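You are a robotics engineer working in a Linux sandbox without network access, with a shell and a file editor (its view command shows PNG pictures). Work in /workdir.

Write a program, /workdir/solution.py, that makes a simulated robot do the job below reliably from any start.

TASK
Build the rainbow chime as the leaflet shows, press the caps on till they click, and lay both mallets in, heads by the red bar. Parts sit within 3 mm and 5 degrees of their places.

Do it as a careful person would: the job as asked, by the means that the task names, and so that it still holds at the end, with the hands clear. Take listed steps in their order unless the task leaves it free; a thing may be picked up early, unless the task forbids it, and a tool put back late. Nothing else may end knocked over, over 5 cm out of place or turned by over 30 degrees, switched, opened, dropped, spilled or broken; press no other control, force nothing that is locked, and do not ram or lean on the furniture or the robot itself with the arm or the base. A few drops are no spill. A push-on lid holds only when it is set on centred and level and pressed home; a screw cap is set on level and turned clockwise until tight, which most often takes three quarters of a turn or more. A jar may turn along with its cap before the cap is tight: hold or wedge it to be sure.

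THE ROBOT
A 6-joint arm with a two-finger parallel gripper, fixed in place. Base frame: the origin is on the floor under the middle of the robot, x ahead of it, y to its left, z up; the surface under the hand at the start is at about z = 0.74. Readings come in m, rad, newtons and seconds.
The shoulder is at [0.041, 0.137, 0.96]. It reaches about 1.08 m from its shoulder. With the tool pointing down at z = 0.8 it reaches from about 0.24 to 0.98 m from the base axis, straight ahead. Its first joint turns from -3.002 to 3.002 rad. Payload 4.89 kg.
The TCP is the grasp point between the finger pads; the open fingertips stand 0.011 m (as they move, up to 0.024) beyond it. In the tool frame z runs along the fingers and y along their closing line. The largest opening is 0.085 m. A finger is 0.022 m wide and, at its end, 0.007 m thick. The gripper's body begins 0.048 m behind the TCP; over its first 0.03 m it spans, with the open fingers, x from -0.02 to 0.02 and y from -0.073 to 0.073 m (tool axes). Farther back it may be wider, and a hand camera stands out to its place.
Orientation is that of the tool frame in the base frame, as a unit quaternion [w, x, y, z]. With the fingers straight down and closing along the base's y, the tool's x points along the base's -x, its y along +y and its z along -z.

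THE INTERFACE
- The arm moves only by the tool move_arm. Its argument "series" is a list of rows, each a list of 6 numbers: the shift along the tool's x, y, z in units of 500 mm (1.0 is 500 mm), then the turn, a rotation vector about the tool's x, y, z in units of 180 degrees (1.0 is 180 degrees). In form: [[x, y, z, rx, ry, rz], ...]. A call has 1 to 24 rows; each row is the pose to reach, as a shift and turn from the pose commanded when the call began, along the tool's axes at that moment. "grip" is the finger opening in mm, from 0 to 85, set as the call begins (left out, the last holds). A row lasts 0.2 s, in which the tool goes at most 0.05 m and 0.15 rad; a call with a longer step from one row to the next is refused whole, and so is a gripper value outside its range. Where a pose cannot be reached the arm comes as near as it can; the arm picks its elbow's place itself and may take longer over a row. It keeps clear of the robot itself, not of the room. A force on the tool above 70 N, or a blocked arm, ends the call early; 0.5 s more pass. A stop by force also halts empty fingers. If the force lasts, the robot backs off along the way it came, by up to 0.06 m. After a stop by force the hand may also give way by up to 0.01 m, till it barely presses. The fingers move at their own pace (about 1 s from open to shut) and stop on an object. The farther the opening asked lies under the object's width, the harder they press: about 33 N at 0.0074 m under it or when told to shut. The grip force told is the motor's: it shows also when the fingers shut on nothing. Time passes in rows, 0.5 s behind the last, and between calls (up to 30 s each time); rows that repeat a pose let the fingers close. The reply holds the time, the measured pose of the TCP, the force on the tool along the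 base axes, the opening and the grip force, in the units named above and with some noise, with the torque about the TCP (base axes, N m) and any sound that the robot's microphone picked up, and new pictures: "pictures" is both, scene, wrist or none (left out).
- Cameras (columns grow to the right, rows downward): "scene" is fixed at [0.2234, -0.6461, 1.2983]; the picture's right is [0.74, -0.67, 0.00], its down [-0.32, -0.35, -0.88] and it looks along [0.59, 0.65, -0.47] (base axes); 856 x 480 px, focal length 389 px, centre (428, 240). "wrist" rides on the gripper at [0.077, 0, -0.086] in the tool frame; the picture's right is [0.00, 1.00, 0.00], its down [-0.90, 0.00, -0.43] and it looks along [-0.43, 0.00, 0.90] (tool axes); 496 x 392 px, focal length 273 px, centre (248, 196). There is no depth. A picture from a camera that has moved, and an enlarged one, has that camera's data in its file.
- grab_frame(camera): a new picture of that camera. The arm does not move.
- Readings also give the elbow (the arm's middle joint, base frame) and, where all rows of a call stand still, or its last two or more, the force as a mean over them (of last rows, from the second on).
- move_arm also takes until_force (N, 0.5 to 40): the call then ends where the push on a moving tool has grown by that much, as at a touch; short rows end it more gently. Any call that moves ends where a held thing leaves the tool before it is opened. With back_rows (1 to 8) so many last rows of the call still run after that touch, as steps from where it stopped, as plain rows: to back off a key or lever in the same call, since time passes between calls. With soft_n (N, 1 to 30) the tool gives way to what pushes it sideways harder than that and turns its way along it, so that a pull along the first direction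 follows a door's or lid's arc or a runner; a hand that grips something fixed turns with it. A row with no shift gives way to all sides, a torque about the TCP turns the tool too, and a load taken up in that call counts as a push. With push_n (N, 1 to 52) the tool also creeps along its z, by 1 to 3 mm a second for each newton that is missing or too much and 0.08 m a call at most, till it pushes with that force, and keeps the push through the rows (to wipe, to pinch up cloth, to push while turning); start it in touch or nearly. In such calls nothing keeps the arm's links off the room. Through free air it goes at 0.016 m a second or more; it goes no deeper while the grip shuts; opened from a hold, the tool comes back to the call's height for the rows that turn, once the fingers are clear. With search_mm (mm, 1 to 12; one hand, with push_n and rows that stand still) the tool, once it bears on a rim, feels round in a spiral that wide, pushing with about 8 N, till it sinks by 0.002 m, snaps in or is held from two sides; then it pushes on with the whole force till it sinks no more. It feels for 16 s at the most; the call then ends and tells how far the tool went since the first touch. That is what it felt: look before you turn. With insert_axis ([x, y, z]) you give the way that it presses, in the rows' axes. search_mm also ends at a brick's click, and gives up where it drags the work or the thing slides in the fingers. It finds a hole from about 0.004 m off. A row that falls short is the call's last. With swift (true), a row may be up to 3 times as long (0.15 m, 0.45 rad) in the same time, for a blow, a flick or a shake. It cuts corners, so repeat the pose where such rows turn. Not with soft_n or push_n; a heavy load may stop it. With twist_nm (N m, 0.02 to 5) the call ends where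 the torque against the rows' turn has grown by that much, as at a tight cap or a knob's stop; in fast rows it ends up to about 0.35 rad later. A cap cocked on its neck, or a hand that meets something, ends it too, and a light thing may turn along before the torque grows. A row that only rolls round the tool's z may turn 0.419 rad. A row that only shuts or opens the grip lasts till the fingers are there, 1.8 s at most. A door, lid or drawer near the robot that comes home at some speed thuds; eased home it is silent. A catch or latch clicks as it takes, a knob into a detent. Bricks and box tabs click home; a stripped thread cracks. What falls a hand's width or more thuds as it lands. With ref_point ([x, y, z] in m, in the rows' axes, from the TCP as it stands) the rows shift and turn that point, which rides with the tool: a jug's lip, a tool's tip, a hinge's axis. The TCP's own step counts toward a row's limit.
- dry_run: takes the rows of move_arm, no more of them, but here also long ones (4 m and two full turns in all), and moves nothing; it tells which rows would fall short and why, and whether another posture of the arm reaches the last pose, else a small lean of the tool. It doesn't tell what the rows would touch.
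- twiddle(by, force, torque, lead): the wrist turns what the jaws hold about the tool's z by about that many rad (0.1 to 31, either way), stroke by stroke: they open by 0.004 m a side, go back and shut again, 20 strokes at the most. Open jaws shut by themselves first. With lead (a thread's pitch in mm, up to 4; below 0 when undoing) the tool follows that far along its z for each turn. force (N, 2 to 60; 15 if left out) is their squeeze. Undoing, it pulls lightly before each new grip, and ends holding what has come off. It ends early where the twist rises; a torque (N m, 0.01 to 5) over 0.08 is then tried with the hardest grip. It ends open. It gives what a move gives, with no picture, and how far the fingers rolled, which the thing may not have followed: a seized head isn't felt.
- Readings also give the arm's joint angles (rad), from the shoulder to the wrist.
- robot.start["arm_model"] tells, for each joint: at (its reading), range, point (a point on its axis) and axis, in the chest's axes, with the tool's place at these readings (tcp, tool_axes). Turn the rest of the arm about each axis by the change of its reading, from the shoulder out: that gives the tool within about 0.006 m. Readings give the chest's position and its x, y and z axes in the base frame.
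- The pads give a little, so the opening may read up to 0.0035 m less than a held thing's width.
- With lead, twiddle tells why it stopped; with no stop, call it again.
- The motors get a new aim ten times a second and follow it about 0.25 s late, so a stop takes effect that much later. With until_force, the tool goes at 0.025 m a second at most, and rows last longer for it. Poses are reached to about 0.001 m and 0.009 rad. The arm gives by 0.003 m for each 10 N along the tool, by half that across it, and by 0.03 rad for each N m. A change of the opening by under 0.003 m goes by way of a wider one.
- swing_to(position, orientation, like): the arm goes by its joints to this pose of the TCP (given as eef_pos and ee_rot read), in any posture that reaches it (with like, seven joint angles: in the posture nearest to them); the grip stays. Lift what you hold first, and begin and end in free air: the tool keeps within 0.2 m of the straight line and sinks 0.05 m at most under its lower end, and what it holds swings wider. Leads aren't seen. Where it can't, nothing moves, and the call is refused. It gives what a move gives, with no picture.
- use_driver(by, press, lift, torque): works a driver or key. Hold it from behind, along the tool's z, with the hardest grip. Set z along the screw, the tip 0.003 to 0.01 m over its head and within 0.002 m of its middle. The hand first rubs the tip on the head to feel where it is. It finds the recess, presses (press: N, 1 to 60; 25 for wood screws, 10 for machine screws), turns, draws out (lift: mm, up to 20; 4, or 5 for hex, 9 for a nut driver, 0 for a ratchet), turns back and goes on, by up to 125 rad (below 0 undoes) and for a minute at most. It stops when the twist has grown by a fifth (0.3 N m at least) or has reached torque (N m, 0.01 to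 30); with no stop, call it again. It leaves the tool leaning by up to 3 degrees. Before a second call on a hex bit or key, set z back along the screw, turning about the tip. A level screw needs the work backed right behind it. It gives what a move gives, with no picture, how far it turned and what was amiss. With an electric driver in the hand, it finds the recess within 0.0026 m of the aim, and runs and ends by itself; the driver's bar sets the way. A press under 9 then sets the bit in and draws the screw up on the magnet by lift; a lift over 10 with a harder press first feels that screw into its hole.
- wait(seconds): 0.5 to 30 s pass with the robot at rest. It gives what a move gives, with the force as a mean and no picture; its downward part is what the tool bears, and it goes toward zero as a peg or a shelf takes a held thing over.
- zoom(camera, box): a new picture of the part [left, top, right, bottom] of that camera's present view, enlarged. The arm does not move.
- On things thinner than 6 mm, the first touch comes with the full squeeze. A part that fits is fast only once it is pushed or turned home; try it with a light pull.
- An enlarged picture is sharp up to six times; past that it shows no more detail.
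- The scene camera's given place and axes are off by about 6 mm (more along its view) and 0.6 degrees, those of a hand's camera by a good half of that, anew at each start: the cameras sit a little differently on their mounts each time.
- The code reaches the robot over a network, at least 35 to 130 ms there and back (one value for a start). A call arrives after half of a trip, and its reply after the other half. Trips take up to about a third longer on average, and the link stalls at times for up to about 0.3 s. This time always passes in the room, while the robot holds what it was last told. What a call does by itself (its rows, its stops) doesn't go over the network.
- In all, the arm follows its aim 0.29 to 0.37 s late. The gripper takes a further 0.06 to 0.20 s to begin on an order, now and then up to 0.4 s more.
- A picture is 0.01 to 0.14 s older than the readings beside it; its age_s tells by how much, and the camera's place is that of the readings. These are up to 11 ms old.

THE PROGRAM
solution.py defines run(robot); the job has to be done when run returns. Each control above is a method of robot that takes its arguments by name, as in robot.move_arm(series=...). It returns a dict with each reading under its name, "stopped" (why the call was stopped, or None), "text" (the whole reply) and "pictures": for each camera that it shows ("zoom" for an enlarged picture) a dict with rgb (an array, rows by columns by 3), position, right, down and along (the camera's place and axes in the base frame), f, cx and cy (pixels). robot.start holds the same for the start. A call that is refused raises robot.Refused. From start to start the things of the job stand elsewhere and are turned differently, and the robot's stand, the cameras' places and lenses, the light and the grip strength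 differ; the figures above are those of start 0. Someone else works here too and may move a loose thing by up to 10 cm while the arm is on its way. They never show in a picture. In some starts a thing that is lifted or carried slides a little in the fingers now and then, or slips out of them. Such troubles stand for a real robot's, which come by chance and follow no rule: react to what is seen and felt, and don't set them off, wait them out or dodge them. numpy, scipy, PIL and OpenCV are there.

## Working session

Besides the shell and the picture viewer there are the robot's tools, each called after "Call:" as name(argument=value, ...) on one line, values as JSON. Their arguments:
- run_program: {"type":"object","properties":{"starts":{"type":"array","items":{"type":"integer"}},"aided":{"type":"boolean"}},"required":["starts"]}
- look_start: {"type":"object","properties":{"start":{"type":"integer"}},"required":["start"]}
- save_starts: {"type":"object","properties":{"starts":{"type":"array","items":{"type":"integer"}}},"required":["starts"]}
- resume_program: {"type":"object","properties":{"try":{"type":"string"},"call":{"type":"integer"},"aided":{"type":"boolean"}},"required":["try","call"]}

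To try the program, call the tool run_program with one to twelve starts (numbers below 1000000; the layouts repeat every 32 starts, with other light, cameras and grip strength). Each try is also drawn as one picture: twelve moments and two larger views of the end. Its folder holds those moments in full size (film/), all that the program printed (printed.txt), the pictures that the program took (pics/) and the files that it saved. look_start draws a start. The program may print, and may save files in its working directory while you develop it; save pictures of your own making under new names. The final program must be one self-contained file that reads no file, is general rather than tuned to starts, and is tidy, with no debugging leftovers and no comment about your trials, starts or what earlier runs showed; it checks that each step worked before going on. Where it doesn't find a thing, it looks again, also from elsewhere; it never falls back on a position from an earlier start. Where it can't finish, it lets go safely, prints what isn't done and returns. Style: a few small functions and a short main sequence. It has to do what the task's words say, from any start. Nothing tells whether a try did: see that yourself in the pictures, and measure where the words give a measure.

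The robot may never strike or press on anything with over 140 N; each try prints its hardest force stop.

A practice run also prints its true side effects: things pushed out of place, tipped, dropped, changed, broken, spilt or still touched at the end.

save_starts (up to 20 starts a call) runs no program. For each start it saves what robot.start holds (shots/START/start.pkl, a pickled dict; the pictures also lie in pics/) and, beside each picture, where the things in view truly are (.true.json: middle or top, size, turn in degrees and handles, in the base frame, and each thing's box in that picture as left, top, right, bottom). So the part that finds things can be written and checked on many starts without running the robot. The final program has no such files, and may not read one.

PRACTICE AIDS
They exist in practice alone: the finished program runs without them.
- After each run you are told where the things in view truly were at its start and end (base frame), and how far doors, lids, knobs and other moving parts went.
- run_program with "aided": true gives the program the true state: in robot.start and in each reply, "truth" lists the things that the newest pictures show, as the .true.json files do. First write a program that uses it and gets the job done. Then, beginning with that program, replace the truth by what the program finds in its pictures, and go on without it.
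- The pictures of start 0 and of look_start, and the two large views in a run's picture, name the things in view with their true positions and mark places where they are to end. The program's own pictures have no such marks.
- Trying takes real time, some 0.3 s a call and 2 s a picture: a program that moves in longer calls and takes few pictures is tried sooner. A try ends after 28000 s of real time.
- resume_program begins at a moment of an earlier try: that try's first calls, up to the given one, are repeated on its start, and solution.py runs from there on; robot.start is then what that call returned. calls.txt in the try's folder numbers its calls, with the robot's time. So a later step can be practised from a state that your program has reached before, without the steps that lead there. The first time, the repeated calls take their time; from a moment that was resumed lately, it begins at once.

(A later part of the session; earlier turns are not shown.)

View /workdir/tmp/s0.png

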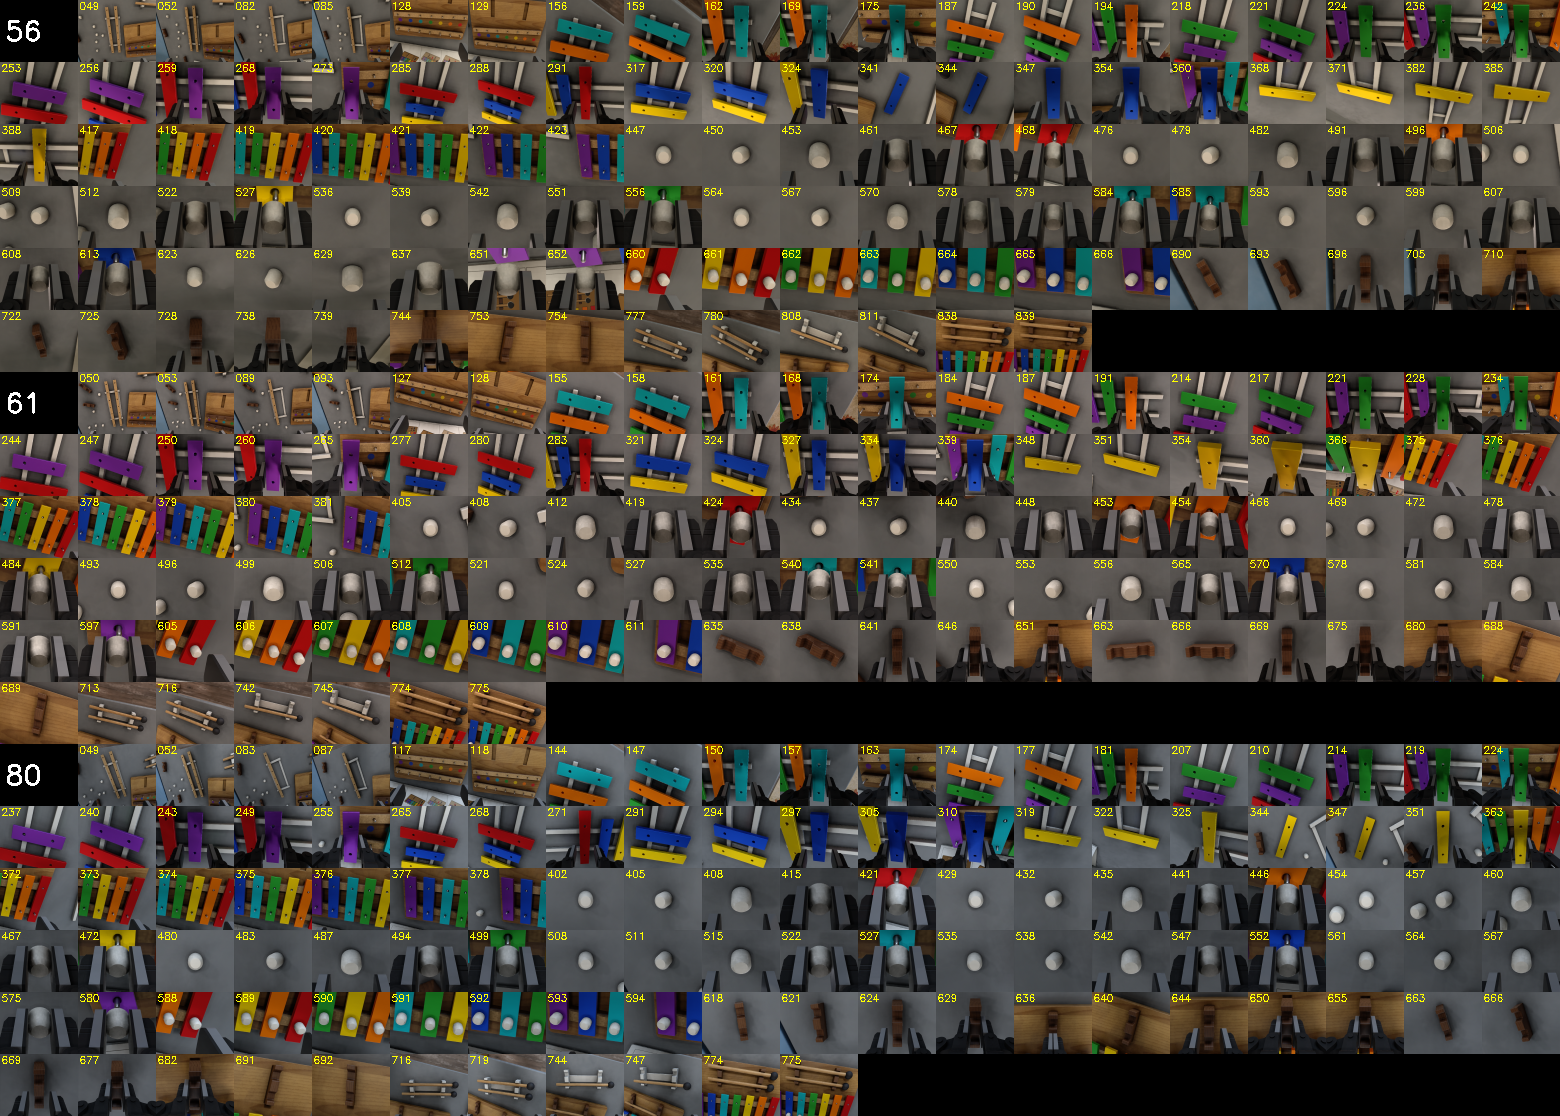

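View /workdir/tmp/s1.png

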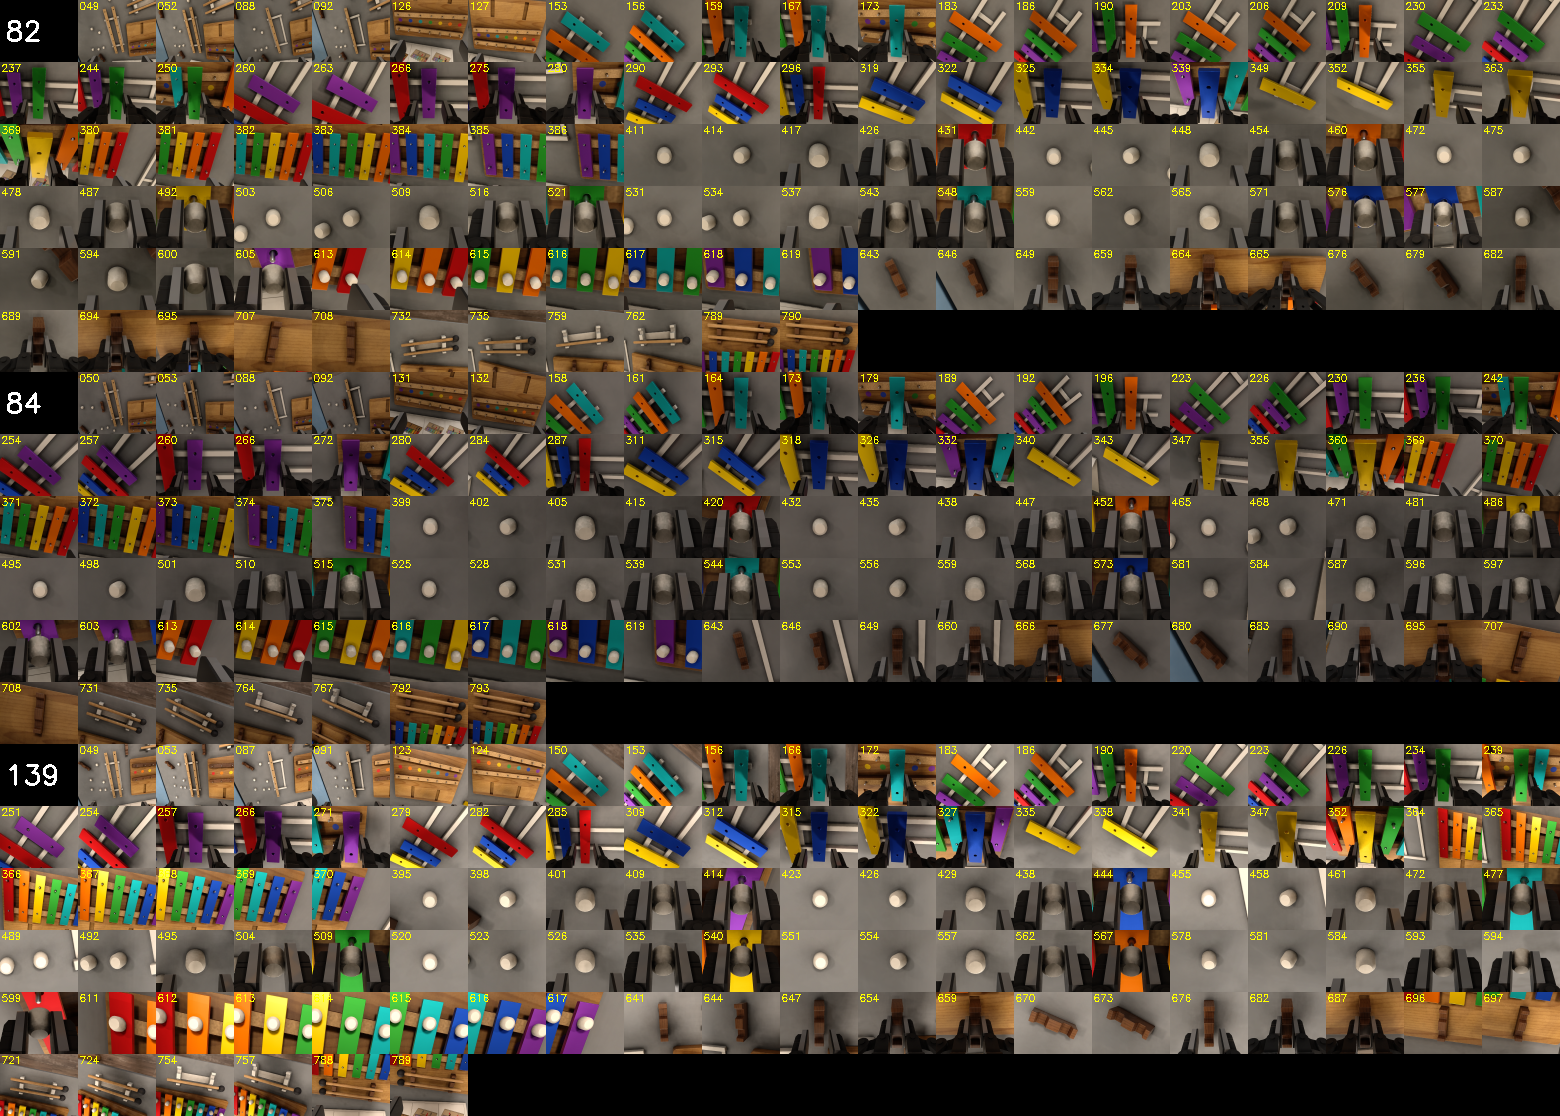

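View /workdir/tmp/s2.png

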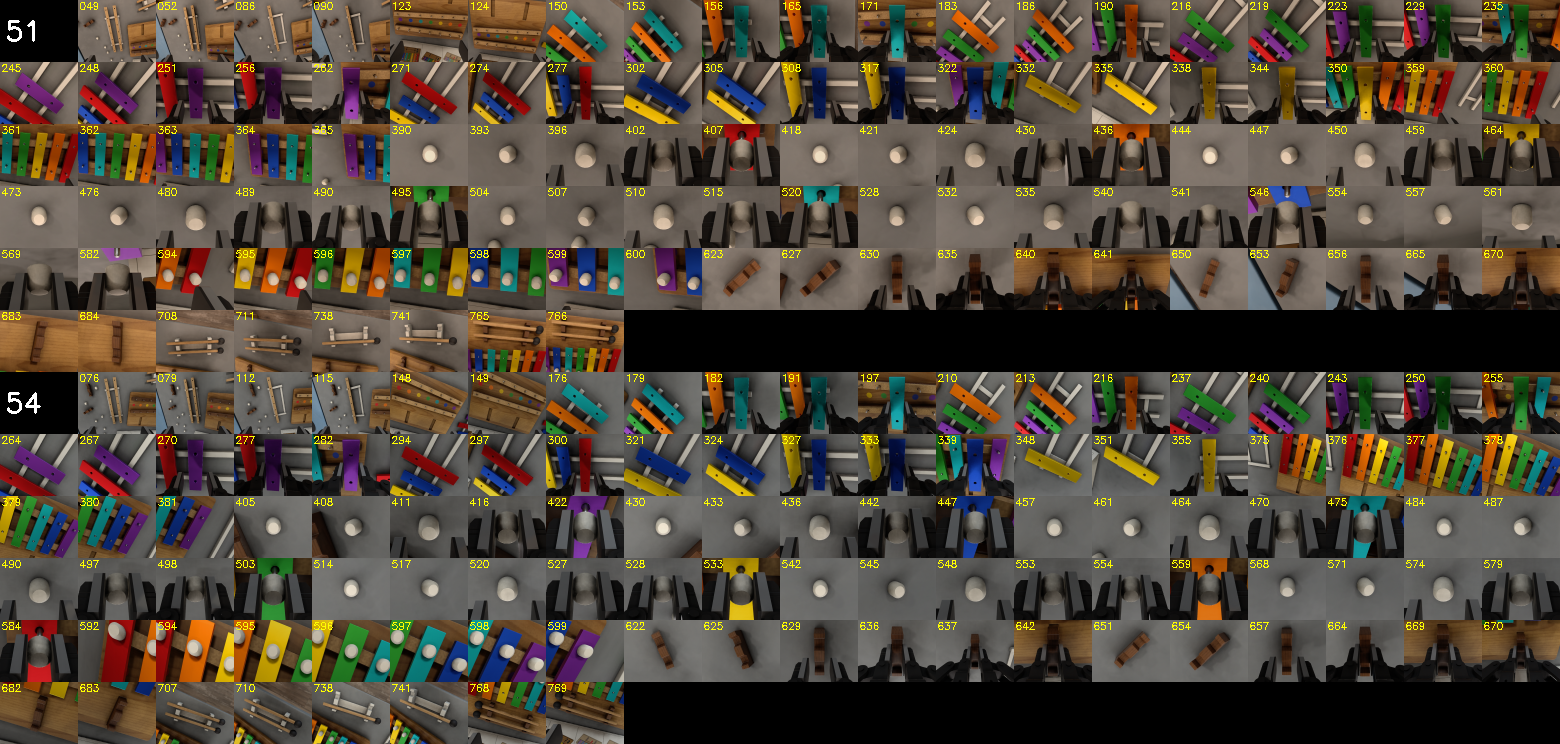

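View /workdir/tmp/s3.png

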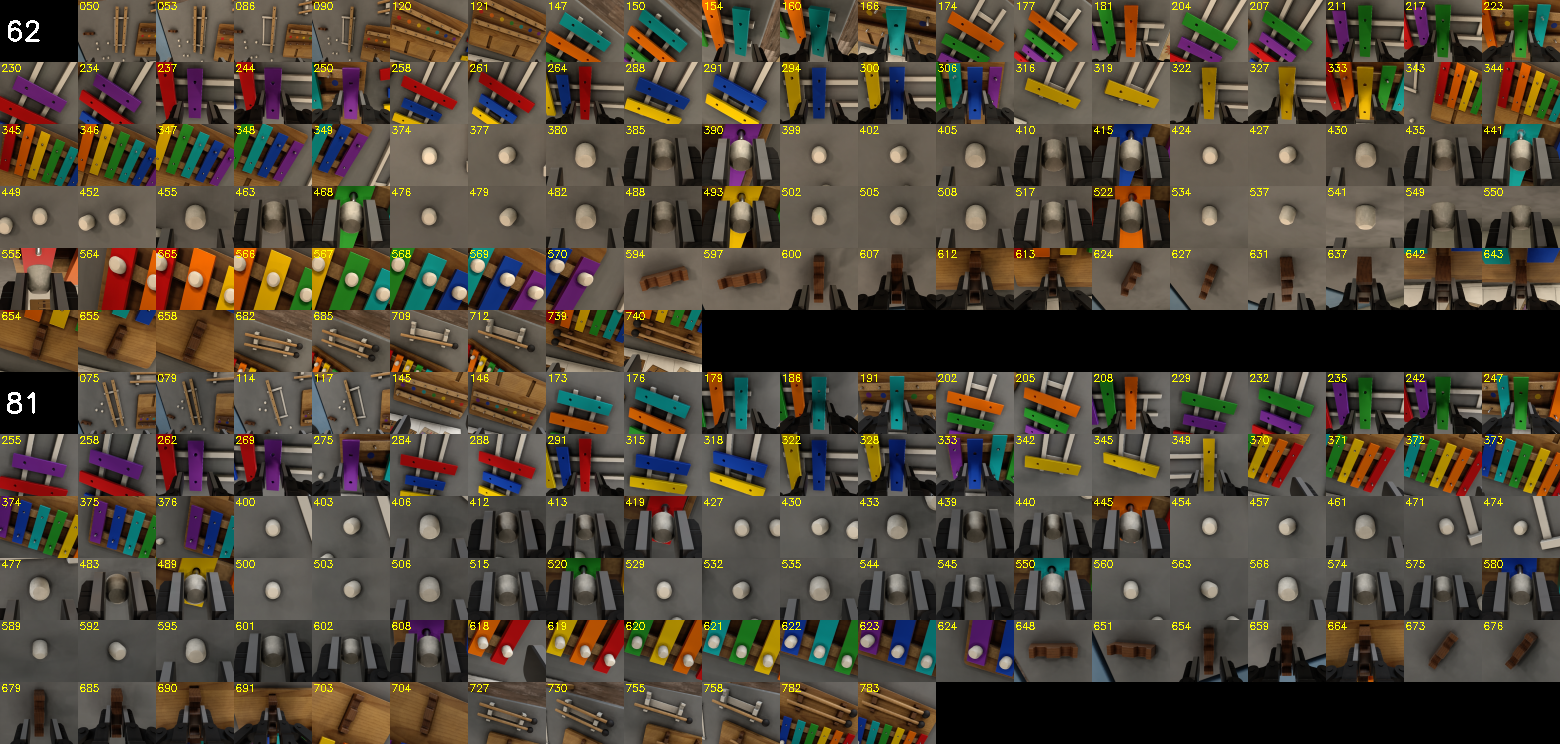

